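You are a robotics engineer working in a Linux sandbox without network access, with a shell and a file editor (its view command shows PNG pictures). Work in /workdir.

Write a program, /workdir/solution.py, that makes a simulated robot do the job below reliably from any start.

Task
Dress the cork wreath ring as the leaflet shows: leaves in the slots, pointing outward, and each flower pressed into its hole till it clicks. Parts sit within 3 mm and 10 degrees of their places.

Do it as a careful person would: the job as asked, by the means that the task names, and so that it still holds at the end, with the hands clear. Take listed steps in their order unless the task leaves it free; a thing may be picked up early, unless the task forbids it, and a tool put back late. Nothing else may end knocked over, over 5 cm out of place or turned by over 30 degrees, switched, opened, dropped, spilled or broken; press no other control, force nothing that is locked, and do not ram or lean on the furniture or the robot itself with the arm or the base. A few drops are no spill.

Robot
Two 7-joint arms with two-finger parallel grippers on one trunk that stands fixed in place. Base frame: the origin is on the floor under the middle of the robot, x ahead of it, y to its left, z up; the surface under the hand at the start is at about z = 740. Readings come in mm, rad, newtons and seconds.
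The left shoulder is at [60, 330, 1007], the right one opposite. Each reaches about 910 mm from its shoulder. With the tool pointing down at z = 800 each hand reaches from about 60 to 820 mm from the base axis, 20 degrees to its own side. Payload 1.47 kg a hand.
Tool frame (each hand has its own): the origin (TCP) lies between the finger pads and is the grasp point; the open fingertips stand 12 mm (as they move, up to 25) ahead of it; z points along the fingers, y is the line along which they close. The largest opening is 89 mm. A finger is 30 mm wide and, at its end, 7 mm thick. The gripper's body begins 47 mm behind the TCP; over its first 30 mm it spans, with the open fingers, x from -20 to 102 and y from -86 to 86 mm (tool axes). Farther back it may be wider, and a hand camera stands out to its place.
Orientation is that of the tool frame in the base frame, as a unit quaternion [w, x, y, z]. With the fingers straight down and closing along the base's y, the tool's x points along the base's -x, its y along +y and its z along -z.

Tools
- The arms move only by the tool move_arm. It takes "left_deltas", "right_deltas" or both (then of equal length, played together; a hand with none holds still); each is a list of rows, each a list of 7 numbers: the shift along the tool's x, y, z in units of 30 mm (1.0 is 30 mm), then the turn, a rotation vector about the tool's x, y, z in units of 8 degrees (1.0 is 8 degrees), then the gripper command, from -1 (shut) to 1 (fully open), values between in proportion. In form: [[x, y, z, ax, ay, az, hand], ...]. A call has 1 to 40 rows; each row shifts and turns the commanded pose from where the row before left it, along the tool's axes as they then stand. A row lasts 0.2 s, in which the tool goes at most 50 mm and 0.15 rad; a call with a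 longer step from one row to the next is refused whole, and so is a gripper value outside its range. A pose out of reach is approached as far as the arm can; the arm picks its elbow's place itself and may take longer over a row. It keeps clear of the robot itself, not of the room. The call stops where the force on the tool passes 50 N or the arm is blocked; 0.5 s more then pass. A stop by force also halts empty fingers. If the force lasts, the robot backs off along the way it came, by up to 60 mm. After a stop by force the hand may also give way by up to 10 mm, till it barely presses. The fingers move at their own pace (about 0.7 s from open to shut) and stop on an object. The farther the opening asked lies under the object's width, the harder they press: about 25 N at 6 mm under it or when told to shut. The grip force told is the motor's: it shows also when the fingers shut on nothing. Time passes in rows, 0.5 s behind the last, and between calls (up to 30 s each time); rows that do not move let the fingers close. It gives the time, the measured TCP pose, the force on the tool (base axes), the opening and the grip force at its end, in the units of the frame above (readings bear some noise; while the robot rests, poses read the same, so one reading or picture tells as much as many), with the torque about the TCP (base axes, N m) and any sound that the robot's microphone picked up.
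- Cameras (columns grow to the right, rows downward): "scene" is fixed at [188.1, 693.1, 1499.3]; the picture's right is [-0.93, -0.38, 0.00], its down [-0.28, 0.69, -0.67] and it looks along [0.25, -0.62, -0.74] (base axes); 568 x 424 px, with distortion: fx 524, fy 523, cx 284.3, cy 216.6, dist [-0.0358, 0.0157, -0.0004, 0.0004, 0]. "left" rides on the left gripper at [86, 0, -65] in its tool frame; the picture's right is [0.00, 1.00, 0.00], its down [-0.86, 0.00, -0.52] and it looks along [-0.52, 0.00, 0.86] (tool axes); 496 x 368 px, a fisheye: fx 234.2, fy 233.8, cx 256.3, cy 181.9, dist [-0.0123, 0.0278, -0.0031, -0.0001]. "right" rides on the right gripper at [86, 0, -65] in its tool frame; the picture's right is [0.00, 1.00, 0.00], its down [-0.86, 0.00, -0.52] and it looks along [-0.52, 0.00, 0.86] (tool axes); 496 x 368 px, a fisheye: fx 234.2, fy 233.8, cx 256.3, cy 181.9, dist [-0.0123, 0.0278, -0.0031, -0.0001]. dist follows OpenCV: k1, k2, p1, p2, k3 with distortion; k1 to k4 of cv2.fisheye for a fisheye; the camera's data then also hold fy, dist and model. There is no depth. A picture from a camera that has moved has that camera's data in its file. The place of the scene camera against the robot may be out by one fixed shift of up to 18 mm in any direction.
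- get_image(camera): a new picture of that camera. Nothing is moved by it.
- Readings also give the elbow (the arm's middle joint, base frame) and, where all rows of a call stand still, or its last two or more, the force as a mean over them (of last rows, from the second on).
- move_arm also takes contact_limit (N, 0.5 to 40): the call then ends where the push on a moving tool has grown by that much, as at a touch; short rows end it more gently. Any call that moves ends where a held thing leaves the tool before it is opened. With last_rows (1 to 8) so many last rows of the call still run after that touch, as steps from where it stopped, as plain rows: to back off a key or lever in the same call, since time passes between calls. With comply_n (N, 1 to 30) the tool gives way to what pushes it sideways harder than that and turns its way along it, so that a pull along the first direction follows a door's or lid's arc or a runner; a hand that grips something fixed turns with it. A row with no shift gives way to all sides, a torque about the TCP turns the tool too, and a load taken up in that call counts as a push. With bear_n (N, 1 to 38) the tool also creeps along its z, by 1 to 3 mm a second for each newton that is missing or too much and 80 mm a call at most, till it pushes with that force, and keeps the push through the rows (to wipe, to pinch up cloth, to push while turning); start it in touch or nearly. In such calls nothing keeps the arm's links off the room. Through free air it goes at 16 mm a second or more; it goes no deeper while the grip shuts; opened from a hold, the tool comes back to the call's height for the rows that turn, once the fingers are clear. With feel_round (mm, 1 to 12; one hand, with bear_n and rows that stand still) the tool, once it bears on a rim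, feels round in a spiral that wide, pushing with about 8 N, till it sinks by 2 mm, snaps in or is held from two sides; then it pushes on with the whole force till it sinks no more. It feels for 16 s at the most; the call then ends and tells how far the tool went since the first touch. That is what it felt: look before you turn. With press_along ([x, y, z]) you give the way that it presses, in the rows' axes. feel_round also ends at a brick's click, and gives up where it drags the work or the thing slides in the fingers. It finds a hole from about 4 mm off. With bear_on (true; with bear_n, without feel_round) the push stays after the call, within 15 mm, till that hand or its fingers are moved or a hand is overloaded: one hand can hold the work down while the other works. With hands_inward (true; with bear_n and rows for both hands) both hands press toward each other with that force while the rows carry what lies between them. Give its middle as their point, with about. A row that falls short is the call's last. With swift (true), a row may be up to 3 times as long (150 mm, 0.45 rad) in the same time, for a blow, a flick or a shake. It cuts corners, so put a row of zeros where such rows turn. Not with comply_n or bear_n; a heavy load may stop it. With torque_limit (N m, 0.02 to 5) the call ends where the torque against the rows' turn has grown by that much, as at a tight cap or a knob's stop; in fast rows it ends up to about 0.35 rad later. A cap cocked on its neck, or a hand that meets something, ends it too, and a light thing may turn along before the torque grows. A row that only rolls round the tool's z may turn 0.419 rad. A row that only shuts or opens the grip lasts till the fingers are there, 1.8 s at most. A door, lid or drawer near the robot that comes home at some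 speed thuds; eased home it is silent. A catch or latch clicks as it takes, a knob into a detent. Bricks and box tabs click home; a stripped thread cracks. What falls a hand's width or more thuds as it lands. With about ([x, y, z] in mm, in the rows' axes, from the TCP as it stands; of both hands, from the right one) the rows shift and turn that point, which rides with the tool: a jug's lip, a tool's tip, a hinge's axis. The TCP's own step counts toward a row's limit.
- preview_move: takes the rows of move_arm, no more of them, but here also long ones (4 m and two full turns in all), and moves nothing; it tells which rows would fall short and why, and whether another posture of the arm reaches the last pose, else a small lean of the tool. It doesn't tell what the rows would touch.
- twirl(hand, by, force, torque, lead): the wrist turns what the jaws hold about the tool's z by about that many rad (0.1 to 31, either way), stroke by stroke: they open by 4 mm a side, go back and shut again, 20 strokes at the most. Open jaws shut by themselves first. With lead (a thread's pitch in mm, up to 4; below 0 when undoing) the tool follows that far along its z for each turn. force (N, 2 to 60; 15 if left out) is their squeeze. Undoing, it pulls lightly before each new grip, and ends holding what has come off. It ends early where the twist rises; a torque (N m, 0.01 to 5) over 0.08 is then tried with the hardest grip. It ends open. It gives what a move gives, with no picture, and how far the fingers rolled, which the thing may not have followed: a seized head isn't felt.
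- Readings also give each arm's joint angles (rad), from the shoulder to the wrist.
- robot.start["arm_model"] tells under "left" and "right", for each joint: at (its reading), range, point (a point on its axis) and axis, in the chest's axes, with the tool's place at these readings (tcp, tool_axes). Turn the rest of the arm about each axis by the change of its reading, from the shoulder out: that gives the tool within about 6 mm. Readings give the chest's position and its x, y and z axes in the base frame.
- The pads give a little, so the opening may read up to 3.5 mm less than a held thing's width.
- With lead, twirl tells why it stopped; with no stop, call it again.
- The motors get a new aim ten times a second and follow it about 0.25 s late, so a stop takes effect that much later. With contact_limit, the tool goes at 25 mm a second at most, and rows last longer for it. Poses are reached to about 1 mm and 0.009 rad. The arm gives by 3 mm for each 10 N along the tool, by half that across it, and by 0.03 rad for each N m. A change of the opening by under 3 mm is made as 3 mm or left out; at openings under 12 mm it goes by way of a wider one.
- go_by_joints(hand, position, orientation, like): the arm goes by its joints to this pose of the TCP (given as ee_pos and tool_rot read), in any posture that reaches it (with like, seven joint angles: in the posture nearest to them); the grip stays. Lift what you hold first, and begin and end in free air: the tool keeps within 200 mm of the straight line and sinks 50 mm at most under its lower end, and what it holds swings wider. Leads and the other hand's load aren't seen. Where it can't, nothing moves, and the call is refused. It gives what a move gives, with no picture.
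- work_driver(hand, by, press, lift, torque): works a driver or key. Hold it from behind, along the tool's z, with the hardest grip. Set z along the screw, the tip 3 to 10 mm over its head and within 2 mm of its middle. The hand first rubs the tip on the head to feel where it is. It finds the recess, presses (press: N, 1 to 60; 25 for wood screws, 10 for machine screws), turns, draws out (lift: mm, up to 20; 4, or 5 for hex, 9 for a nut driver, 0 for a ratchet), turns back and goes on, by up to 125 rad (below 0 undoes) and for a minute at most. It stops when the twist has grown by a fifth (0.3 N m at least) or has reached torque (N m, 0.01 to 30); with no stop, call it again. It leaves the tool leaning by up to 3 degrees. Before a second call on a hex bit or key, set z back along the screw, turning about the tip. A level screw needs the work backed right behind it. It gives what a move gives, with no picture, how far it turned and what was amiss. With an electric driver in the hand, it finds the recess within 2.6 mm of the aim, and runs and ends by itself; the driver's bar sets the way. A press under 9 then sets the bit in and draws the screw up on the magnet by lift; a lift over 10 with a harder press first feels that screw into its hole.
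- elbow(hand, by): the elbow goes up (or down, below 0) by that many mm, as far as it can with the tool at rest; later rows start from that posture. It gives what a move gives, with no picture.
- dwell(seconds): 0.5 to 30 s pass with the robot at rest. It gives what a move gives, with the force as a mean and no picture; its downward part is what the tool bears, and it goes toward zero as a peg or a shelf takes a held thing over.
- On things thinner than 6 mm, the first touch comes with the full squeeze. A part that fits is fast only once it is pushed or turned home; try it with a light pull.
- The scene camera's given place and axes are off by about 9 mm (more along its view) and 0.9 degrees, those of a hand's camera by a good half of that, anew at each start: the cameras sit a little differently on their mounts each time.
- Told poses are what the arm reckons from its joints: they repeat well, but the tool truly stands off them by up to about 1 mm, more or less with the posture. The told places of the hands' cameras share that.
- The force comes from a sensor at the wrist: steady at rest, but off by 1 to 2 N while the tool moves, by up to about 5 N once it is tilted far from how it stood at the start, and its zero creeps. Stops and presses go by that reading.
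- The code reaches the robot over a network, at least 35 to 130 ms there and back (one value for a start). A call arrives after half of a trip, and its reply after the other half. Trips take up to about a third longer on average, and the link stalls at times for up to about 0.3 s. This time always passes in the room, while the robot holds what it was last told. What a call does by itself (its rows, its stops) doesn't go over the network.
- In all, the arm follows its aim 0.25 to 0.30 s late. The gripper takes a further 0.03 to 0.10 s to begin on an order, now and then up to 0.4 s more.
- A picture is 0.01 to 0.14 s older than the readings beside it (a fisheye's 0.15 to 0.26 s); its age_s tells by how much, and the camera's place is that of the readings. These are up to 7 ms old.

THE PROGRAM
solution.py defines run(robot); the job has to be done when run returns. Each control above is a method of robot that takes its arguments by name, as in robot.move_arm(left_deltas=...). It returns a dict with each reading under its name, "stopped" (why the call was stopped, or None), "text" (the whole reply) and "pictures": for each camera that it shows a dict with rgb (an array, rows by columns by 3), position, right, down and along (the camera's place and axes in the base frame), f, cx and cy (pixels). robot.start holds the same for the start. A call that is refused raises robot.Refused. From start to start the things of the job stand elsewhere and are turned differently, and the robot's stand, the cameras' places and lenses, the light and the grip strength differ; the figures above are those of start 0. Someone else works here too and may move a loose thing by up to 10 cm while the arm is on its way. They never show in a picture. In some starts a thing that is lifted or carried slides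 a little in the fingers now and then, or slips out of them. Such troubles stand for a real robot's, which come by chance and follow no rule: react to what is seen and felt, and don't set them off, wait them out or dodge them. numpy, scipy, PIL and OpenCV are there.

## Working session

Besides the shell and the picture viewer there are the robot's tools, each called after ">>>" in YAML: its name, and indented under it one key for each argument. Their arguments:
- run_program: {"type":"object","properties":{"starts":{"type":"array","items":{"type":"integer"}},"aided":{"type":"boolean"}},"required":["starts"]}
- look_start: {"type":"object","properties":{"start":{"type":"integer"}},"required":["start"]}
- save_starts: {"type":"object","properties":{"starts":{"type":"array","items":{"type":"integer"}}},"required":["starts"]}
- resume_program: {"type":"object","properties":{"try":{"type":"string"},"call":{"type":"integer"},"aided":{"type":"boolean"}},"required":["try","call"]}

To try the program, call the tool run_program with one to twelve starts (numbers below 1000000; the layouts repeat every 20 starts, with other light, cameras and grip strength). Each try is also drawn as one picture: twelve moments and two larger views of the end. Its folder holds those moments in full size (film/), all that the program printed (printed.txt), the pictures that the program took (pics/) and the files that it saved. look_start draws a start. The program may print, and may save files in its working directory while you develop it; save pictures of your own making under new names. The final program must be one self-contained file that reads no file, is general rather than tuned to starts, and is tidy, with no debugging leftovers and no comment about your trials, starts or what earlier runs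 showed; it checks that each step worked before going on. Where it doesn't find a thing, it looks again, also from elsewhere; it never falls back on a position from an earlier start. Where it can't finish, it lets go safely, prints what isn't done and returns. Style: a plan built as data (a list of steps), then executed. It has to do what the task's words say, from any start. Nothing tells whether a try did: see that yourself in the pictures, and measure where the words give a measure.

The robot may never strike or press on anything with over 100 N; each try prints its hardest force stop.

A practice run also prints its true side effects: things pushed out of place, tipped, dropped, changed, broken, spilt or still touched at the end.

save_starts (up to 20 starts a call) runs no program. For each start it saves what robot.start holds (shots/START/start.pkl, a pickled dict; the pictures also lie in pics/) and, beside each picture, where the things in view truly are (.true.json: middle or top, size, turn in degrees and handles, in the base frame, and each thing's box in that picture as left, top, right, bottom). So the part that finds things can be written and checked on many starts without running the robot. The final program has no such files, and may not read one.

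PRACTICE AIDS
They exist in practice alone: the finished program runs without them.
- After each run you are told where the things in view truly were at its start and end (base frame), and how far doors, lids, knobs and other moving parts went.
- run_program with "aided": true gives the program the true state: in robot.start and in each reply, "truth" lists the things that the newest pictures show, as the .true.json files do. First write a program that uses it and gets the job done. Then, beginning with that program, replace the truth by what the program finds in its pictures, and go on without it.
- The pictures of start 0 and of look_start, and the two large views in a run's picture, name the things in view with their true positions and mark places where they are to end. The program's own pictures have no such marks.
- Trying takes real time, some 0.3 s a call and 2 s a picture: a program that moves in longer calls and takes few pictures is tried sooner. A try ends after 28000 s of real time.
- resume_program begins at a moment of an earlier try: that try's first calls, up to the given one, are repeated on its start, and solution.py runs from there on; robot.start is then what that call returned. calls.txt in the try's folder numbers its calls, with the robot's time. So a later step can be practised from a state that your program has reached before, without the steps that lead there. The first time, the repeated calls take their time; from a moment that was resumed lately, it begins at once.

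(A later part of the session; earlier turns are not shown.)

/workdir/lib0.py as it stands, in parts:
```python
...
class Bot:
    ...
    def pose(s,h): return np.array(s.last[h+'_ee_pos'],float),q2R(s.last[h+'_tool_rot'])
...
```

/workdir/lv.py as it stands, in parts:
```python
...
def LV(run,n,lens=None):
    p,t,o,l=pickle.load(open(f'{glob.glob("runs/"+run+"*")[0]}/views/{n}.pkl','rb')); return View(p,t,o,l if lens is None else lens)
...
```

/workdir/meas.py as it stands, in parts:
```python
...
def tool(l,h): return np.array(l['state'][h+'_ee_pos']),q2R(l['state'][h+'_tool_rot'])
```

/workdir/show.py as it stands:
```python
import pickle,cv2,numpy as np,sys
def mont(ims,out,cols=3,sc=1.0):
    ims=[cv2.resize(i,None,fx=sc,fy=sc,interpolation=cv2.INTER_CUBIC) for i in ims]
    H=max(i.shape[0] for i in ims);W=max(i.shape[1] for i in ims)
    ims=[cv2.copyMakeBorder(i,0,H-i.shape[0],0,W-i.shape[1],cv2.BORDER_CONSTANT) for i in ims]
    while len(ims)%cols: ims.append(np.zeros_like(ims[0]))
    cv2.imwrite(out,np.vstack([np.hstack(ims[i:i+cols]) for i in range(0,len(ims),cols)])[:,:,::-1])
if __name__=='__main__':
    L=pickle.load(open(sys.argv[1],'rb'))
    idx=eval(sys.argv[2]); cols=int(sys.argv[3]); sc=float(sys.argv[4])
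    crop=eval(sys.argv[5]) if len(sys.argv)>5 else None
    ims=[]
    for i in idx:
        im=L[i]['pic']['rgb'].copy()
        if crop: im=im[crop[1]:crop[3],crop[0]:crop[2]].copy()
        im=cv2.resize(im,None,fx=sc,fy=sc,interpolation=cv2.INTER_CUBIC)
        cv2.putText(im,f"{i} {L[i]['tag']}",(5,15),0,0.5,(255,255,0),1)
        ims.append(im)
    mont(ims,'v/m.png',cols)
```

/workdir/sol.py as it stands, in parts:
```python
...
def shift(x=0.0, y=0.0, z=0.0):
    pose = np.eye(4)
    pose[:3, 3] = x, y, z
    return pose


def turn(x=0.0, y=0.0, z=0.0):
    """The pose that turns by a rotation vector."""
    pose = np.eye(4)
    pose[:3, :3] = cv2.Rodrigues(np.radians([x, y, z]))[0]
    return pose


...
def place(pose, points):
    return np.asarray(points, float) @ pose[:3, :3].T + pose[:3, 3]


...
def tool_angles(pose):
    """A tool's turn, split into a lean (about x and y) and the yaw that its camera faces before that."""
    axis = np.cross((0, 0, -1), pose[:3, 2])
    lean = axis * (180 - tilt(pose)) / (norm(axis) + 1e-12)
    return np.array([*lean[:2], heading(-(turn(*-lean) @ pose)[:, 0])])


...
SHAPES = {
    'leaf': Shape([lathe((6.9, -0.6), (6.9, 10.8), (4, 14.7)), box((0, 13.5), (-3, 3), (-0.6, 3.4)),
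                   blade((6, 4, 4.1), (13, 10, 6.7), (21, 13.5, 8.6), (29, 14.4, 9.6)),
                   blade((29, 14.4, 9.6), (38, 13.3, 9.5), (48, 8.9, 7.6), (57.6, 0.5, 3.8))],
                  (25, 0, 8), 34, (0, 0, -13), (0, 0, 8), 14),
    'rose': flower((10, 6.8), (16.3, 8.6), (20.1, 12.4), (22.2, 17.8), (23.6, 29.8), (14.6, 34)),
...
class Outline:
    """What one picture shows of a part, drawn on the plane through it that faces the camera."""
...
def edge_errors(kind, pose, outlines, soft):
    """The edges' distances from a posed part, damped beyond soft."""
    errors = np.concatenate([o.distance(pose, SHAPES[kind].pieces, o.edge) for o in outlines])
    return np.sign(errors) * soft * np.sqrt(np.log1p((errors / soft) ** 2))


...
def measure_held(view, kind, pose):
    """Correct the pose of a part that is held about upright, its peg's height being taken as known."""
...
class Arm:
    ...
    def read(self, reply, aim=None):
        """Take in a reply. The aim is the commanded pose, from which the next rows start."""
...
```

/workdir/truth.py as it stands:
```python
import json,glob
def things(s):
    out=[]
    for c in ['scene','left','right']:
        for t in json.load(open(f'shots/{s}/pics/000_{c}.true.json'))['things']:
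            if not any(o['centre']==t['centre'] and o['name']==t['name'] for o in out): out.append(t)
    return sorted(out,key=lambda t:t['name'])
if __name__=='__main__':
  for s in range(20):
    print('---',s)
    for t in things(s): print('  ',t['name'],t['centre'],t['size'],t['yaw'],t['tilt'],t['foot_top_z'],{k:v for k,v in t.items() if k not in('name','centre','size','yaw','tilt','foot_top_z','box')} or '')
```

```bash
cd /workdir; cat src/f_job.py src/z_dev.py; cat t44.py t45.py t38.py lv.py
```

```text
# ---------------------------------------------------------------- the table as it is known

# Where a hand looks from in one survey and in the next: ahead and aside of the ring, twist and pitch.
OUTLOOKS = (((-30, 110, 50, 25), (10, 360, 0, 20), (-30, 400, -130, 20), (10, 170, -110, 20)),
            ((-60, 60, 90, 20), (-40, 300, 120, 20), (30, 420, -50, 20), (-20, 200, -90, 20), (20, 30, -120, 20)))


@dataclass(eq=False)
class Loose:
    """A part that has been spotted. After one snag any grasp will do, after two the far arm tries."""
    kind: str
    middle: np.ndarray
    snags: int = 0


class Site:
    """Both arms, and what they have seen of the table."""

    def __init__(self, robot):
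        self.arms, self.busy = [Arm(robot, side) for side in ('left', 'right')], None
        self.ring, self.boards, self.tall, self.overview = None, [], np.full(GRID.shape[:2], TABLE), []
        self.loose, self.missed, self.filled, self.outlooks = [], [], {}, cycle(OUTLOOKS)

    def use(self, arm):
        """Give the middle of the table to this arm."""
        if self.busy not in (None, arm):
            self.busy.park(0 if self.ring is None else self.ring[1, 3])
        self.busy = arm
        return arm

    def other(self, arm):
        return self.arms[arm is self.arms[0]]

    def seek_ring(self, arm):
        """Look for the ring from above: where it was last, then elsewhere."""
        points = [(470, 0), (560, 100), (560, -80), (400, 120), (400, -100)]
        for point, twist in product(points if self.ring is None else [self.ring[:2, 3]] + points, (100, 260)):
            view = arm.look_from(arm.hovering((*point, 1000), twist, 15))
            ring = find_ring([view])
            if ring is not None:
                ring = match_leaves(view, ring, [name for name, kind in self.filled.items() if kind == 'leaf'])
                self.ring = match_marks(dark_marks(view, ring), ring, 12)[0]
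                note('ring', self.ring[:2, 3], heading(self.ring[:, 0]))
                return
        raise Trouble('the ring is not to be found')

    def calibrate(self, arm):
        """Find how the hand's camera truly sits, from the ring's holes seen from several sides."""
        arm.lens = np.zeros(7)
        self.seek_ring(self.use(arm))
        views = [arm.look_from(arm.hovering((*self.ring[:2, 3], z), twist, pitch)) for z, twist, pitch in
                 ((870, 50, 0), (930, 115, 18), (880, 180, -10), (900, 245, 18), (870, 310, 0))]
        ring, lens = self.ring, arm.lens
        for gate in (30, 8):
            sightings = []
            for view in views:
                view.adjust(lens)
                pairs = match_marks(dark_marks(view, ring), ring, gate)[1]
                if len(pairs) > 5:
                    sightings.append((view, list(pairs), view.pixels(list(pairs.values()))))
            if len(sightings) < 4:
                raise Trouble(f'the {arm.side} camera saw too little of the ring')
            lens, ring, error = calibrate(sightings, ring)
        note('calib', arm.side, lens, error, [len(s[1]) for s in sightings], ring[:2, 3], heading(ring[:, 0]))
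        if error > 0.3:
            raise Trouble(f'the views of the {arm.side} camera do not agree')
        arm.lens, self.ring = lens, ring

    def look_for_loose(self, arm, pose):
        """A view in which the parts that sit in the ring do not count."""
        view = arm.look_from(pose)
        for name, kind in self.filled.items():
            view.ignore(seat(self.ring, name), SHAPES[kind].pieces)
        return view

    def survey(self):
        """Look over the whole table for the boards, the parts and whatever is in the way."""
        views, (x, y), outlooks = [], self.ring[:2, 3], next(self.outlooks)
        for arm in sorted(self.arms, key=lambda arm: arm is not self.busy):
            self.use(arm)
            for ahead, aside, twist, pitch in outlooks:
                point = (np.clip(x, 440, 560) + ahead, np.clip(y, -80, 100) + arm.sign * aside, 1060)
                views.append(self.look_for_loose(arm, arm.hovering(point, 180 + arm.sign * twist, pitch)))
        self.overview = self.overview or views
        self.boards, self.tall = find_boards(views), tall_things(self.overview + views, self.ring)
        self.loose = [Loose(kind, middle) for kind in SHAPES for middle in spot_parts(views, kind)]
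        for arm in self.arms:
            arm.ground = Ground(self.tall)
        note('loose', [(s.kind[0], s.middle[:2].round(), s.snags) for s in self.loose])

    def heights(self, loose, with_ring=True):
        """A height map of the table with these loose parts on it."""
        heights = self.tall.copy()

        def stand(area, top):
            heights[area] = np.maximum(heights[area], top)

        for board in self.boards:
            stand(on_board(board), BOARD_TOP)
        if with_ring:
            stand(near(self.ring[:, 3], RING_OUTER + 1) & ~near(self.ring[:, 3], RING_INNER - 1), RING_TOP)
            for name, kind in self.filled.items():
                spots = (((0, 0, 16), 8), ((20, 0, 14), 14), ((42, 0, 14), 14)) if kind == 'leaf' else (((0, 0, 38), 24),)
                for point, radius in spots:
                    stand(near(place(seat(self.ring, name), point), radius), RING_TOP + point[2])
        for spot in loose:
            radius, top = (34, 778) if spot.kind == 'leaf' else (25, 797)
            stand(near(spot.middle, radius), top)
        return heights

    def surroundings(self, part, views):
        """The ground round a part, as close views show it."""
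        middle, pieces = place(part.pose, SHAPES[part.kind].middle), SHAPES[part.kind].pieces
        flowers = [Loose(kind, at) for kind in SHAPES if kind != 'leaf' for at in spot_parts(views, kind)]
        flowers = [spot for spot in flowers if 25 < norm((spot.middle - middle)[:2]) < 110]
        heights = self.heights(flowers + [spot for spot in self.loose if norm((spot.middle - middle)[:2]) > 100])
        leaves = share(views, lambda view: (view.labels == LABELS['leaf']) & ~grow(view.draw(part.pose, pieces), 5), 763)
        leaves = grow(shrink(leaves > 0.55, 1), 2) & near(middle, 110)
        heights[leaves] = np.maximum(heights[leaves], 778)
        return Ground(heights)

    def examine(self, arm, spot):
        """Look at a part from three sides. Gives the part, or None, and the views."""
        arm.asked = 89
        now = 180 + arm.sign * np.degrees(arm.joints[6])
        twists, bearing = sorted(range(60, 301, 30), key=lambda twist: abs(twist - now)), arm.bearing(spot.middle)
        for spacing, lean, twist in product((1.0, 0.7, 0.4), (0, 14, -14, 28, -28), twists):
            centre = spot.middle[:2] + 1.8 * lean * compass(bearing)
            points = place(shift(*centre, LOOK_HEIGHT) @ turn(z=bearing + twist),
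                           spacing * np.array([(60, 100, 0), (-30, 0, 0), (60, -100, 0)]))
            poses = [shift(*point) @ turn(*lean * compass(bearing + 90)) @ tool_pose((0, 0, 0), bearing + twist)
                     for point in points]
            if all(arm.reaches(pose) and arm.ground.cost(place(pose, hand_points(89))) == 0 for pose in poses):
                views = [self.look_for_loose(self.use(arm), pose) for pose in poses]
                part = locate(spot.kind, views, spot.middle)
                return (part if part and part.quality > 0.7 else None), views
        return None, []

    def sight(self, view, name):
        """A place on the ring as a close view shows it, or None if the view does not bear it out."""
        ring, pairs = match_marks(dark_marks(view, self.ring), self.ring, 12)
        index = list(PLACES).index(name)
        if name.startswith('slot'):
            pairs.pop(index, None)
            found = len(pairs) > 3 and sum(norm(MARKS[k] - MARKS[index]) < 100 for k in pairs) > 1
        else:
            seated = [place(seat(ring, other), (30, 0, 9)) for other, kind in self.filled.items() if kind == 'leaf']
            labels = view.labels_at(np.reshape(seated, (-1, 3)))
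            found = index in pairs and (labels == PLAIN).sum() <= (labels == LABELS['leaf']).sum()
        if not found:
            return None
        self.ring = ring
        weights = (10 + norm(MARKS[list(pairs)] - MARKS[index], axis=1)) ** -4.0
        return shift(*np.average(list(pairs.values()) - place(ring, MARKS[list(pairs)]), 0, weights)) @ seat(ring, name)

    def inspect(self):
        """See that every part is still in its place; a place without its part counts as open again."""
        arm = self.use(self.busy)
        arm.asked = 89
        self.seek_ring(arm)
        views = [arm.look(), arm.look_from(arm.hovering((*self.ring[:2, 3], 1000), 200, 15))]
        for name, kind in list(self.filled.items()):
            patch = box((22, 44), (-6, 6), (9, 9), 3) if kind == 'leaf' else box((-15, 15), (-15, 15), (26, 26), 5)
            labels = np.concatenate([view.labels_at(place(seat(self.ring, name), patch)) for view in views])
            if (labels == LABELS[kind]).sum() <= (labels == PLAIN).sum() / (1 if kind == 'leaf' else 3):
                note('MISSING', name)
                del self.filled[name]


import os, pickle, sys, time
np.set_printoptions(precision=1, suppress=True, linewidth=250)
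_n = [0]; _t = [0]
def _fmt(x):
    if isinstance(x, (float, np.floating)): return f'{x:.2f}'
    if isinstance(x, np.ndarray): return '[' + ' '.join(f'{v:.1f}' for v in x.ravel()) + ']'
    if isinstance(x, (list, tuple)): return '(' + ' '.join(_fmt(v) for v in x) + ')'
    if isinstance(x, dict): return ' '.join(f'{k}:{_fmt(v)}' for k, v in x.items())
    return str(x)[:150]
def note(*a):
    with open('log.txt', 'a') as f: f.write(f'{_t[0]:.0f}s p{_n[0] - 1} ' + ' '.join(_fmt(x) for x in a) + '\n')
_init = View.__init__
def _vinit(self, picture, tool, opening, lens):
    _init(self, picture, tool, opening, lens)
    if _t[0]:
        os.makedirs('views', exist_ok=True)
        pickle.dump((picture, tool, opening, lens), open(f'views/{_n[0]}.pkl', 'wb')); _n[0] += 1
View.__init__ = _vinit
_read = Arm.read
def _aread(self, reply, aim=None):
    _read(self, reply, aim); _t[0] = reply['time_s'] + 1e-3
    if self.side == 'right' and reply['right_elbow'][1] < -440:
        with open('elbow.txt', 'a') as f: f.write(f"{_t[0]:.0f}s {_fmt(np.array(reply['right_elbow']))} {_fmt(self.pose[:3, 3])}\n")
    if reply.get('stopped') and 'as much as was asked' not in reply['stopped'] or 'sound' in reply['text']:
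        with open('stops.txt', 'a') as f: f.write(f"{_t[0]:.0f}s {reply['stopped']} | {[l for l in reply['text'].split(chr(10)) if not l.startswith(('left', 'right', 'chest', 'time_s', 'stopped'))]}\n")
Arm.read = _aread
from lv import *
run='022_start75'
def drawp(v,kind,pose,im,col=(255,255,0),s=3,o=(0,0)):
    for piece in SHAPES[kind].pieces:
        h=cv2.convexHull(np.round((v.pixels(place(pose,piece))+.5-o)*s).astype(np.int32)); cv2.polylines(im,[h],True,col,1)
def crop(v,pt,half=50,s=3):
    c=v.pixels(pt).round().astype(int); o=np.clip(c-half,0,(496-2*half,368-2*half))
    im=v.rgb[o[1]:o[1]+2*half,o[0]:o[0]+2*half]; im=(255*(im/255)**.6).astype(np.uint8)
    return cv2.resize(im,None,fx=s,fy=s,interpolation=cv2.INTER_CUBIC),o
if __name__=='__main__':
  ims=[]
  for e,at in ((141,(370,-489,762)),(145,(500,-340,780)),(174,(462,-364,780))):
    vs=[LV(run,n) for n in (e-2,e-1,e)]
    p=locate('dahlia',vs,np.array(at,float))
    for f in locate.found: print(e,f.pose[:3,3],round(tilt(f.pose)),round(heading(f.pose[:,2])),round(f.quality,3))
    for v in vs+[LV(run,e+1),LV(run,e+2)][:1+(e==145)]:
        im,o=crop(v,place(p.pose,(0,0,15)) if len(ims)!=8 else place(v.tool,(0,0,30))); drawp(v,'dahlia',p.pose,im,o=o); ims.append(im)
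  mont(ims,'v/m.png',5)
from t44 import *
ims=[]
held=inv(tool_pose(SHAPES['dahlia'].hold,0,-18)@shift(2,0,-17))
for n in (138,147,152,153,159):
    v=LV(run,n); pose=v.tool@held
    im,o=crop(v,place(v.tool,(0,0,25)),74,2); a=im.copy(); drawp(v,'dahlia',pose,a,(0,255,255),2,o)
    m=measure_held(v,'dahlia',pose); 
    if m is not None: drawp(v,'dahlia',m,a,(255,255,0),2,o)
    lab=cv2.resize(over(v)[o[1]:o[1]+148,o[0]:o[0]+148],None,fx=2,fy=2,interpolation=0)
    ims.append((im,a,lab)); print(n,v.tool[:3,3],tool_angles(v.tool),v.opening)
mont([i[k] for k in range(3) for i in ims],'v/m.png',5)
import sys,re,glob,pickle,numpy as np,sol,sol_old
np.set_printoptions(precision=1,suppress=True)
def L(m,d,n):
    p,t,o,l=pickle.load(open(f'{d}/views/{n}.pkl','rb')); return m.View(p,t,o,l)
for d in sorted(glob.glob('runs/019*')):
    lines=open(d+'/log.txt').read().split('\n'); cnt=0
    for i,l in enumerate(lines):
        m=re.match(r'\d+s p(\d+) part poppy \[(.*?)\] (\S+)',l)
        if not m: continue
        n=int(m[1]); at=np.array(m[2].split(),float); tl=float(m[3])
        if tl<10 and cnt>0: continue
        cnt+=1
        if cnt>7 and n!=237: continue
        out=[]
        for mod in (sol_old,sol):
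            vs=[L(mod,d,k) for k in (n-2,n-1,n)]
            cand=sorted(mod.spot_parts(vs,'poppy'),key=lambda c:np.linalg.norm(c[:2]-at[:2]))
            p=mod.locate('poppy',vs,cand[0] if cand else at+(0,0,20))
            q=None
            if 'still' in lines[i+1]:
                v=L(mod,d,n+1); q=round(mod.quality('poppy',p.pose,[mod.Outline(v,'poppy',mod.place(p.pose,(0,0,21)))]),2)
            out.append(f'{p.pose[:3,3]} t{mod.tilt(p.pose):.0f} h{mod.heading(p.pose[:,2]):.0f} q{p.quality:.2f} s{q}')
        print(d[-7:],n,' | '.join(out))
from off import *
import glob
def LV(run,n,lens=None):
    p,t,o,l=pickle.load(open(f'{glob.glob("runs/"+run+"*")[0]}/views/{n}.pkl','rb')); return View(p,t,o,l if lens is None else lens)
if __name__=='__main__':
    import sys
    run=sys.argv[1]; idx=eval(sys.argv[2]); cols=int(sys.argv[3]); sc=float(sys.argv[4]); crop=eval(sys.argv[5]) if len(sys.argv)>5 else None
    ims=[]
    for i in idx:
        im=LV(run,i).rgb
        if crop: im=im[crop[1]:crop[3],crop[0]:crop[2]]
        im=cv2.resize(im,None,fx=sc,fy=sc,interpolation=cv2.INTER_CUBIC); cv2.putText(im,str(i),(4,16),0,.55,(255,255,0),1); ims.append(im)
    mont(ims,'v/m.png',cols)
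```

```bash
cd /workdir; python3 t44.py; cp v/m.png v/m1.png; python3 t45.py; grep -n -A75 'p141 part' runs/022_start75*/log.txt | cut -c1-170
```

```text
141 [ 381.48 -488.49  746.9 ] 55 -176 0.877
141 [ 386.25 -489.14  756.27] 88 -179 0.803
141 [ 347.63 -489.27  757.77] 88 -2 0.783
141 [ 368.46 -489.41  774.  ] 180 145 0.753
141 [ 368.4  -489.41  739.58] 0 -147 0.712
145 [ 514.58 -331.49  765.73] 55 -150 0.889
145 [ 518.56 -329.26  774.06] 88 -150 0.793
145 [ 515.02 -346.67  763.86] 54 144 0.784
145 [ 483.35 -345.77  775.57] 88 20 0.773
145 [ 503.76 -337.89  757.96] 0 126 0.773
145 [ 503.75 -337.86  792.61] 180 -72 0.742
174 [ 462.71 -364.65  756.49] 0 -101 0.954
174 [ 448.59 -363.74  762.63] 54 -3 0.917
174 [ 462.72 -364.59  790.86] 180 -5 0.913
174 [ 476.76 -369.16  763.15] 54 162 0.865
174 [ 454.34 -380.16  773.02] 88 61 0.858
174 [ 466.83 -381.66  772.94] 88 103 0.837
138 [416.4 -10.4 841.1] [ -19.9     7.31 -109.97] 44.5
147 [ 431.9 -121.6  827. ] [ 15.11   9.54 122.25] 43.9
152 [ 443.4 -139.7  829.6] [ 18.51  11.94 122.54] 43.9
153 [ 446.  -142.7  838.2] [ 19.22  12.66 122.95] 43.9
159 [ 462.4 -167.5  838.6] [ 20.99  13.81 122.67] 43.9
192:1254s p141 part dahlia [381.5 -488.5 746.9] 54.53 -0.03 -175.96 0.88 None
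193-1258s p142 still 0.86 [-0.0 0.0 -176.0] 0.16
194-1263s p142 grip 43.20 [1.1 1.3 0.6] [0.3 -0.2 0.3]
195-1279s p142 laid [500.0 -340.0 781.4] 54.00 -150.00 -4.45
196-1293s p145 part dahlia [514.6 -331.5 765.7] 54.96 0.08 -150.16 0.89 (0.17 [18.4 -32.1 -150.2])
197-1299s p146 still 0.93 [18.4 -32.1 -150.2] 0.17
198-1304s p146 grip 43.20 [0.9 1.5 0.7] [-0.4 0.0 0.1]
199-1322s p147 held [13.4 -1.2 0.0] [0.0 2.0 0.0]
200-1322s p147 try hole 8 0
201-1327s p147   push 3 [0.8 -0.2 0.9] [0.4 3.2 1.6] False
202-1329s p147   push 6 [0.6 -0.7 -1.8] [0.5 2.6 0.9] False
203-1331s p147   push 6 [0.3 -0.3 -2.2] [0.1 3.0 1.4] False
204-1333s p148 held [0.2 0.1 0.0] [-0.0 1.0 0.0]
205-1333s p148 UNSEEN True False
206-1335s p149 held [-0.8 0.1 -0.0] [-0.0 0.0 0.0]
207-1335s p149 UNSEEN True False
208-1344s p150 ring [503.2 -54.0] -65.46
209-1354s p151 held [1.3 -0.1 0.0] [0.0 1.0 -0.0]
210-1354s p151 try hole 8 1
211-1358s p151   push 3 [1.6 -0.0 3.4] [0.7 2.4 0.2] False
212-1361s p152 held [5.0 -0.1 -0.0] [-0.0 1.0 0.0]
213-1361s p152 try hole 8 2
214-1364s p152   push 3 [0.0 -0.5 9.8] [1.0 1.2 1.0] False
215-1366s p153 held [16.1 -0.7 -0.0] [0.0 1.0 -0.0]
216-1366s p153 try hole 8 3
217-1372s p153   push 3 [-0.9 0.4 1.2] [0.9 1.2 1.3] False
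218-1374s p153   push 6 [-1.0 0.5 1.2] [0.7 1.1 1.8] False
219-1376s p154 held [2.8 -0.2 0.0] [0.0 1.0 0.0]
220-1376s p154 try hole 8 4
221-1381s p154   push 3 [1.2 -0.3 0.9] [1.1 1.1 0.7] False
222-1383s p154   push 6 [1.1 -0.2 0.9] [1.0 0.7 1.1] False
223-1385s p155 held [0.5 -0.1 0.0] [0.0 1.0 -0.0]
224-1385s p155 try hole 8 5
225-1391s p155   push 3 [0.4 0.2 0.5] [0.7 1.4 1.3] False
226-1393s p155   push 6 [0.3 0.2 0.6] [0.5 1.3 1.4] False
227-1395s p156 held [2.2 0.4 -0.0] [-0.0 3.0 0.0]
228-1395s p156 try hole 8 6
229-1400s p156   push 3 [-0.2 -0.5 3.4] [1.6 1.3 1.3] False
230-1402s p157 held [7.3 -0.5 -0.0] [-0.0 -1.0 0.0]
231-1402s p157 try hole 8 7
232-1408s p157   push 3 [1.6 0.5 -1.1] [1.3 1.5 1.3] False
233-1410s p157   push 6 [1.5 0.7 -1.1] [0.7 1.1 1.8] False
234-1412s p158 held [0.7 0.2 0.0] [0.0 -3.0 -0.0]
235-1412s p158 try hole 8 8
236-1419s p158   push 3 [-1.2 -0.6 -4.4] [1.2 1.4 1.0] False
237-1420s p158   push 6 [-1.3 -0.4 -4.5] [1.0 1.3 2.2] False
238-1423s p159 held [-8.8 0.1 0.0] [-0.0 2.0 0.0]
239-1423s p159 try hole 8 9
240-1428s p159   push 3 [-0.7 1.7 1.6] [1.4 1.3 1.9] False
241-1431s p160 held [3.5 0.1 0.0] [0.0 0.0 -0.0]
242-1431s p160 try hole 8 10
243-1436s p160   push 3 [-0.6 -1.5 0.2] [1.4 1.1 1.6] False
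244-1438s p160   push 6 [-0.8 -1.4 0.2] [1.0 1.0 2.1] False
245-1439s p160 TROUBLE put the dahlia does not go into hole 8 
246-1458s p160 laid [500.0 -340.0 781.4] 54.00 -150.00 -7.23
247-1470s p161 ring [502.7 -53.6] -65.33
248-1513s p171 board [507.5 240.0] 0.00 0.84
249-1513s p171 board [507.5 -397.5] 0.00 0.84
250-1513s p171 loose ((p [680.0 478.0] 0) (p [735.0 492.0] 0) (p [770.0 530.0] 0) (d [462.0 -360.0] 0))
251-1531s p174 part dahlia [462.7 -364.7 756.5] 0.02 0.00 -100.89 0.95 (0.02 [0.0 18.0 180.0])
252-1536s p175 still 0.89 [0.0 18.0 180.0] 0.02
253-1540s p175 grip 42.80 [1.4 1.7 1.2] [-0.2 0.4 -0.2]
254-1553s p176 UNSEEN False True
255-1555s p177 UNSEEN False True
256-1563s p178 ring [502.7 -54.0] -65.46
257-1573s p179 UNSEEN False True
258-1575s p180 UNSEEN False True
259-1577s p181 UNSEEN False True
260-1577s p181 TROUBLE put hole 8 and the dahlia could not be lined up 
261-1595s p181 laid [500.0 -340.0 781.4] 54.00 -150.00 3.06
262-1608s p182 ring [503.1 -53.9] -65.45
263-1645s p190 board [507.5 240.0] 0.00 0.83
264-1645s p190 board [507.5 -397.5] 0.00 0.84
265-1645s p190 loose ((p [680.0 482.0] 0) (p [735.0 495.0] 0) (d [522.0 -325.0] 0))
266-1664s p193 part dahlia [520.1 -327.9 756.5] 0.01 0.00 -73.21 0.94 (0.00 [0.0 18.0 180.0])
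267-1668s p194 still 0.88 [0.0 18.0 180.0] 0.00
```

View /workdir/v/m1.png

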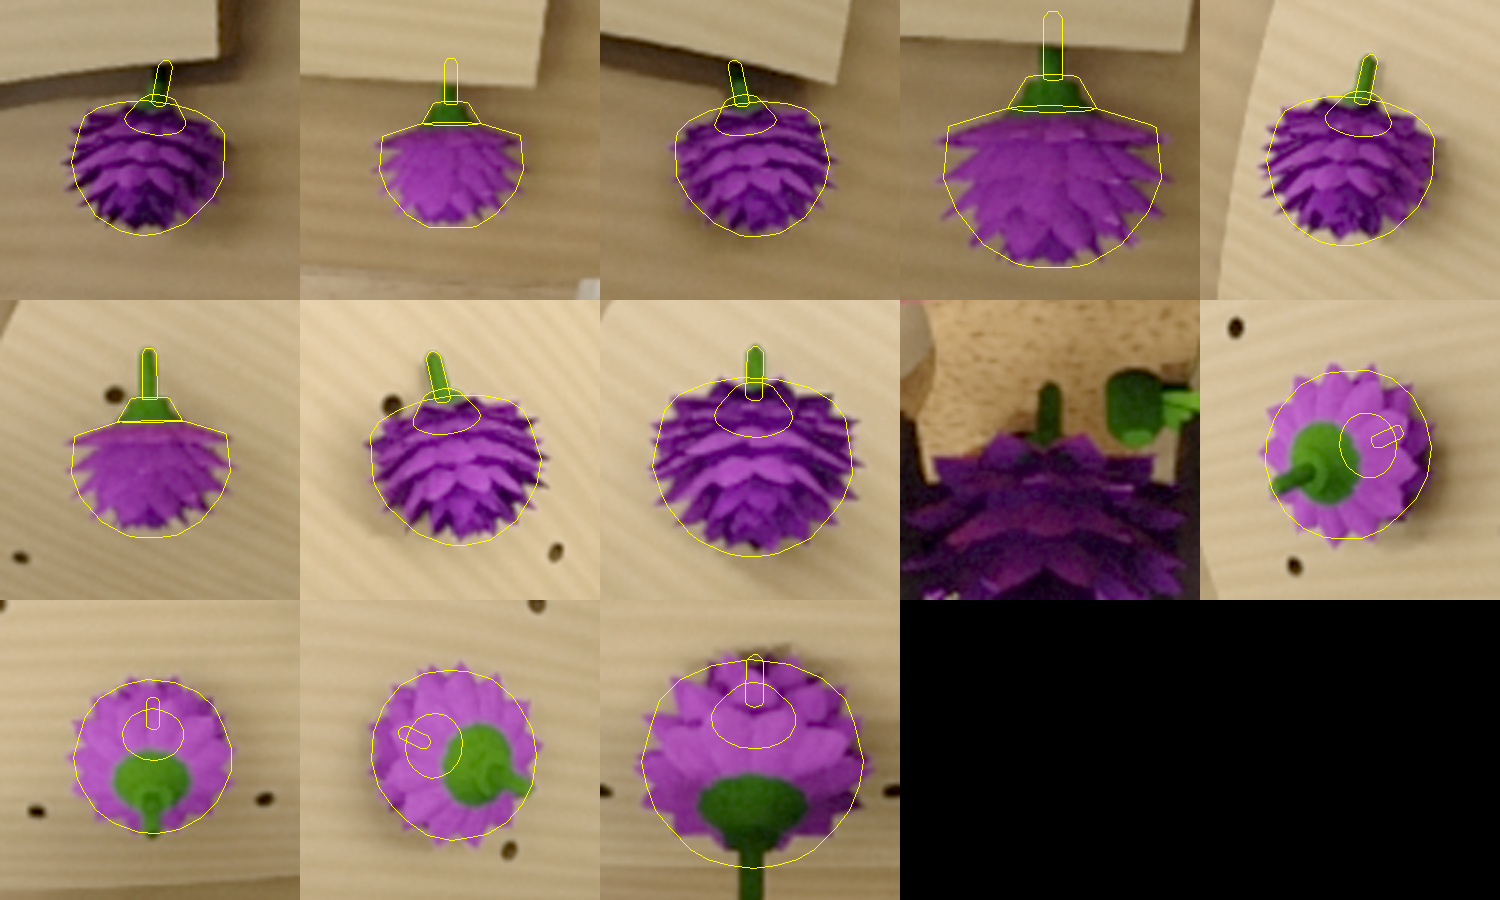

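View /workdir/v/m.png

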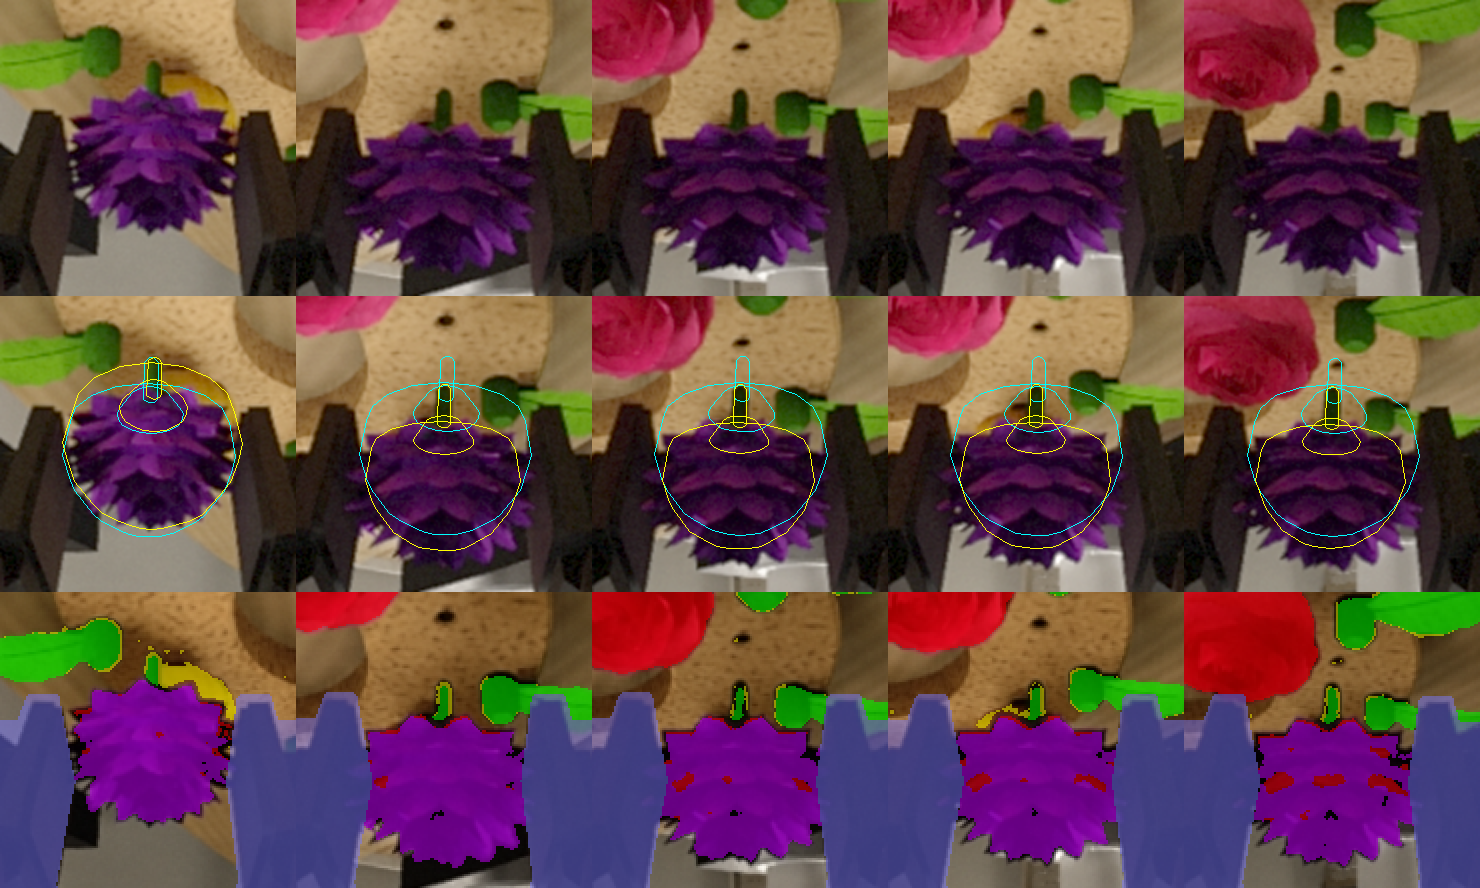

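```bash
cd /workdir; cat off.py | head -40; ls runs | sed 's/_start.*//' | uniq -c | tail -8; du -sh runs; df -h . | tail -1
cat > t46.py <<'E'
from lv import *
import re,sys,time
def nominal(v):
    yaw=tool_angles(v.tool)[2]
    best=None
    for x in np.arange(-40,40,.25):
        p=shift(*v.tool[:2,3],789)@turn(z=yaw)@shift(x)
        h=(inv(v.tool)@p@(0,0,23,1))
        if best is None or abs(h[0]+4)<best[0]: best=(abs(h[0]+4),p)
    return best[1]
def cases(pat):
    for d in sorted(glob.glob('runs/'+pat+'*')):
        lines=open(d+'/log.txt').read().split('\n'); kind=None
        for i,l in enumerate(lines):
            m=re.match(r'\d+s p(\d+) part (\w+)',l)
            if m: kind=m[2]
            m=re.match(r'\d+s p(\d+) try hole (\d) 0',l)
            if m and 'held' in lines[i-1] and 'UNSEEN' not in lines[i-2]:
                nxt=[k for k in lines[i+1:i+12] if ' try hole %s 1'%m[2] in k]
                yield d[5:],int(m[1]),kind,not nxt,lines[i-1].split('held')[1]
def scan(v,kind,pose):
    o=Outline(v,kind,place(pose,SHAPES[kind].middle))
    anchor=place(pose,(0,0,-12)); ray=anchor-v.eye; ray/=norm(ray)
    ds=np.arange(-30,31,2.); ls=np.arange(-24,25,3.)
    Q=np.zeros((len(ds),len(ls))); A=Q.copy()
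    for i,d in enumerate(ds):
        for j,l in enumerate(ls):
            p=shift(*d*ray)@pose@shift(z=-12)@turn(y=l)@shift(z=12)
            A[i,j]=np.exp(-edge_errors(kind,p,[o],100)**2/2/1.5**2).sum()/len(o.edge)
    i,j=np.unravel_index(A.argmax(),A.shape)
    return ds[i],ls[j],A.max(),A[15].max(),o
if __name__=='__main__':
    res={}
    for run,n,kind,ok,h in cases(sys.argv[1]):
        v=LV(run+'/',n); p=measure_held(v,kind,nominal(v))
        if p is None: print(run,n,'none'); continue
        d,l,a,a0,o=scan(v,kind,p)
        res.setdefault((kind,ok),[]).append((d,l,a,a0))
        if not ok or abs(d)>8: print(run,n,kind,ok,h,d,l,round(a,2),round(a0,2),len(o.edge))
    for k,r in res.items():
        r=np.array(r); print(k,len(r),r.mean(0).round(2),r.std(0).round(2))
E
time python3 t46.py 022
```

```text
import pickle,json,time
from sol import *
from lib0 import q2R
from show import mont
from truth import things
np.set_printoptions(precision=2,suppress=True,linewidth=170)
def mk(l,lens=np.zeros(7)):
    h=l['cam']; T=shift(*l['state'][h+'_ee_pos']); T[:3,:3]=q2R(l['state'][h+'_tool_rot'])
    return View(l['pic'],T,l['state'][h+'_opening'],lens)
COL=np.array([[0,0,0],[0,255,0],[255,0,0],[255,255,0],[200,0,255],[0,120,255],[0,0,0],[0,0,0],[0,0,0],[120,120,255]],np.uint8)
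def over(v): return np.where(v.labels[...,None]>0,COL[v.labels]//2+v.rgb//2,v.rgb)
      4 015
      1 016
     12 017
      2 018
     12 019
     12 020
      3 021
     12 022
7.6G	runs
/dev/vda        252G  9.2G   73G  12% /Traceback (most recent call last):
  File "/workdir/t46.py", line 35, in <module>
    v=LV(run+'/',n); p=measure_held(v,kind,nominal(v))
  File "/workdir/lv.py", line 4, in LV
    p,t,o,l=pickle.load(open(f'{glob.glob("runs/"+run+"*")[0]}/views/{n}.pkl','rb')); return View(p,t,o,l if lens is None else lens)
                        ~~~~^^^^^^^^^^^^^^^^^^^^^^^^^^^^^^^^^^^^^^^^^^^^^^^^^^^^^^^
NotADirectoryError: [Errno 20] Not a directory: 'runs/022_start60/log.txt/views/89.pkl'

real	0m1.057s
user	0m1.062s
sys	0m0.109s
```

```bash
cd /workdir; sed -i "s#LV(run+'/',n)#LV(run,n)#" t46.py; time python3 t46.py 022
```

```text
022_start60 94 rose False  [11.4 0.6 0.0] [0.0 4.0 -0.0] -18.0 0.0 0.87 0.5 86
022_start60 112 poppy False  [2.7 -1.6 -0.0] [0.0 2.0 -0.0] 0.0 0.0 0.62 0.62 110
022_start60 119 poppy False  [-1.1 1.1 0.0] [0.0 1.0 0.0] 0.0 0.0 0.69 0.69 102
022_start61 87 rose False  [-0.1 -0.8 0.0] [0.0 1.0 0.0] -2.0 0.0 0.92 0.89 98
022_start61 128 dahlia True  [-0.3 -0.5 0.0] [0.0 4.0 -0.0] 10.0 3.0 0.61 0.45 107
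022_start63 138 poppy False  [1.9 0.3 0.0] [0.0 0.0 -0.0] 2.0 0.0 0.65 0.64 107
022_start63 148 dahlia True  [0.6 -0.9 0.0] [-0.0 3.0 -0.0] 10.0 3.0 0.61 0.41 92
022_start63 153 dahlia True  [-1.5 0.6 -0.0] [-0.0 2.0 -0.0] 10.0 0.0 0.59 0.41 99
022_start67 138 poppy False  [1.3 0.6 -0.0] [-0.0 1.0 0.0] 2.0 0.0 0.62 0.6 110
022_start67 148 dahlia False  [-0.4 -0.4 -0.0] [-0.0 1.0 0.0] 6.0 0.0 0.55 0.46 107
022_start67 159 dahlia True  [-0.9 -0.4 0.0] [0.0 3.0 -0.0] 10.0 0.0 0.65 0.49 107
022_start68 100 poppy False  [-0.2 0.2 -0.0] [-0.0 1.0 0.0] 2.0 0.0 0.57 0.55 98
022_start68 131 dahlia True  [-1.5 -0.8 0.0] [-0.0 3.0 0.0] 10.0 0.0 0.65 0.5 97
022_start69 81 rose False  [1.4 0.2 0.0] [0.0 1.0 0.0] -2.0 0.0 0.52 0.51 102
022_start69 118 dahlia True  [-0.5 -0.5 -0.0] [-0.0 1.0 0.0] 10.0 0.0 0.68 0.48 108
022_start69 123 dahlia True  [1.1 -0.7 -0.0] [0.0 2.0 -0.0] 10.0 0.0 0.57 0.42 92
022_start71 136 dahlia True  [-2.4 1.3 -0.0] [0.0 2.0 0.0] 10.0 0.0 0.57 0.42 96
022_start72 123 dahlia False  [0.4 0.0 0.0] [0.0 3.0 0.0] 6.0 0.0 0.67 0.55 104
022_start75 91 rose False  [0.5 0.5 0.0] [-0.0 2.0 0.0] -4.0 0.0 0.72 0.65 99
022_start75 111 poppy False  [1.0 -0.2 -0.0] [-0.0 1.0 -0.0] 2.0 0.0 0.67 0.65 104
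022_start75 128 dahlia True  [-0.4 -0.1 0.0] [-0.0 2.0 -0.0] 10.0 3.0 0.58 0.42 100
022_start75 147 dahlia False  [13.4 -1.2 0.0] [0.0 2.0 0.0] -14.0 0.0 0.55 0.3 100
022_start78 109 poppy False  [0.4 0.3 -0.0] [-0.0 1.0 -0.0] 0.0 0.0 0.62 0.62 107
022_start78 123 dahlia False  [-0.6 0.3 0.0] [0.0 2.0 0.0] 6.0 0.0 0.58 0.48 105
022_start78 134 dahlia True  [-0.4 -0.4 0.0] [0.0 2.0 -0.0] 12.0 0.0 0.64 0.44 101
022_start79 130 dahlia False  [0.9 0.4 0.0] [-0.0 4.0 0.0] 6.0 0.0 0.5 0.42 108
022_start79 136 dahlia True  [-1.7 -0.2 0.0] [0.0 4.0 -0.0] 10.0 3.0 0.53 0.44 94
('rose', True) 32 [-2.62  0.    0.74  0.69] [1.69 0.   0.07 0.07]
('rose', False) 4 [-6.5   0.    0.76  0.64] [6.69 0.   0.15 0.16]
('poppy', False) 7 [1.14 0.   0.63 0.63] [0.99 0.   0.04 0.04]
('poppy', True) 27 [2.15 0.   0.65 0.62] [1.71 0.   0.08 0.08]
('dahlia', True) 28 [8.   1.18 0.59 0.47] [2.45 1.85 0.08 0.06]
('dahlia', False) 5 [2.   0.   0.57 0.44] [8.   0.   0.05 0.08]
real	0m20.363s
user	0m18.941s
sys	0m1.846s
```

```bash
cd /workdir; cp sol.py sol_old.py; grep -B6 -A14 'p94 held' runs/022_start60/log.txt | cut -c1-150; cat tail4.py; python3 t46.py 020 | grep -v False | tail -40 | awk '$0 ~ /^\(/ || ($3=="dahlia" && ($11>13||$11<3)) || $3!="dahlia"'; python3 t46.py 019 | tail -6
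```

```text
787s p89 try hole 5 0
796s p89   push 3 [-0.8 -0.2 -11.7] [-2.0 -0.5 1.7] False
798s p89   push 8 [-0.5 -0.4 -13.5] [-1.4 -0.4 1.6] True
813s p92 part rose [276.2 -361.2 754.2] 0.02 0.00 -130.24 0.96 (0.59 [4.7 17.4 165.0])
818s p93 still 0.96 [4.7 17.4 165.0] 0.59
823s p93 grip 43.70 [-0.3 -1.0 0.6] [0.0 0.0 0.2]
836s p94 held [11.4 0.6 0.0] [0.0 4.0 -0.0]
836s p94 try hole 1 0
844s p94   push 3 [-0.3 0.0 -6.7] [-0.4 -0.9 0.9] False
845s p94   push 6 [-0.7 -0.1 -6.7] [-0.5 -0.8 1.5] False
848s p95 held [-11.4 0.5 0.0] [0.0 -2.0 -0.0]
848s p95 try hole 1 1
857s p95   push 3 [-0.2 -0.1 -12.2] [-1.8 -1.0 1.6] False
859s p95   push 8 [-0.1 -0.0 -13.8] [-1.7 -1.5 0.9] True
872s p98 part rose [279.6 -261.6 748.3] 54.08 -0.02 162.73 0.95 None
880s p99 still 0.93 [8.9 28.6 -17.3] 2.72
885s p99 grip 43.70 [-0.7 -0.8 0.9] [0.3 0.3 -0.0]
913s p99 laid [470.0 -315.0 779.4] 54.00 0.00 -2.66
928s p102 part rose [456.7 -315.9 766.7] 53.99 -0.01 1.04 0.95 (0.90 [-0.7 36.0 1.0])
937s p103 still 0.97 [-0.7 36.0 1.0] 0.90
942s p103 grip 43.70 [-0.6 -1.0 1.0] [0.2 0.2 -0.5]

_pg,_cg,_sg=placing_grasps,carrying_grasps,passing_grasps
BLOCK=[False]
def placing_grasps(p): return [] if BLOCK[0] else _pg(p)
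def carrying_grasps(p): return [] if BLOCK[0] else _cg(p)
def passing_grasps(p): return [] if BLOCK[0] else _sg(p)
_shove=Job.shove
def shove(self,*a):
    BLOCK[0]=False; _shove(self,*a)
Job.shove=shove
def run(robot):
    job=Job(robot)
    for s in opening_steps(job): execute(job,s)
    everything=job.loose
    def off(kind): 
        def edge(s): return min(np.abs((s.middle[:2]-b.pose[:2,3])@b.pose[:2,:2]).__sub__(b.half).max() for b in job.boards)
        return sorted([s for s in everything if s.kind==kind and edge(s)>0 and job.tall[cell(s.middle)]==TABLE],key=edge)
    todo=[(s,n) for s,n in zip(off('leaf')[:2],('slot 4','slot 5'))]+[(s,'hole 5') for s in off('rose')[:1]]
    for s,name in todo:
        for o in job.loose: o.snags=0 if norm(o.middle[:2]-s.middle[:2])<25 else 3
        BLOCK[0]=True
        execute(job,Step(job.put,(s.kind,name)))
    execute(job,Step(job.stand_clear))
020_start30 131 dahlia True  [-1.0 -0.1 0.0] [0.0 2.0 -0.0] 14.0 3.0 0.66 0.42 93
020_start45 151 dahlia True  [-1.2 -0.5 0.0] [0.0 3.0 -0.0] 14.0 3.0 0.64 0.41 92
020_start57 143 dahlia True  [-0.5 0.8 0.0] [-0.0 3.0 -0.0] 14.0 3.0 0.59 0.43 90
('rose', True) 31 [-3.1  -0.19  0.72  0.66] [1.75 1.06 0.1  0.1 ]
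('poppy', True) 31 [2.   0.   0.65 0.62] [1.83 0.   0.09 0.1 ]
('dahlia', True) 33 [8.42 1.45 0.62 0.48] [2.55 1.5  0.05 0.06]
('rose', True) 30 [-3.47  0.    0.73  0.67] [1.45 0.   0.11 0.11]
('poppy', False) 5 [2.   0.   0.71 0.68] [1.26 0.   0.06 0.05]
('dahlia', False) 5 [8.4  0.6  0.58 0.44] [1.5  1.2  0.07 0.08]
('dahlia', True) 28 [8.36 0.75 0.61 0.46] [2.57 1.3  0.07 0.07]
('poppy', True) 27 [1.78 0.   0.64 0.62] [1.37 0.   0.1  0.09]
('rose', False) 5 [-3.2   0.    0.78  0.71] [1.6  0.   0.11 0.13]
```

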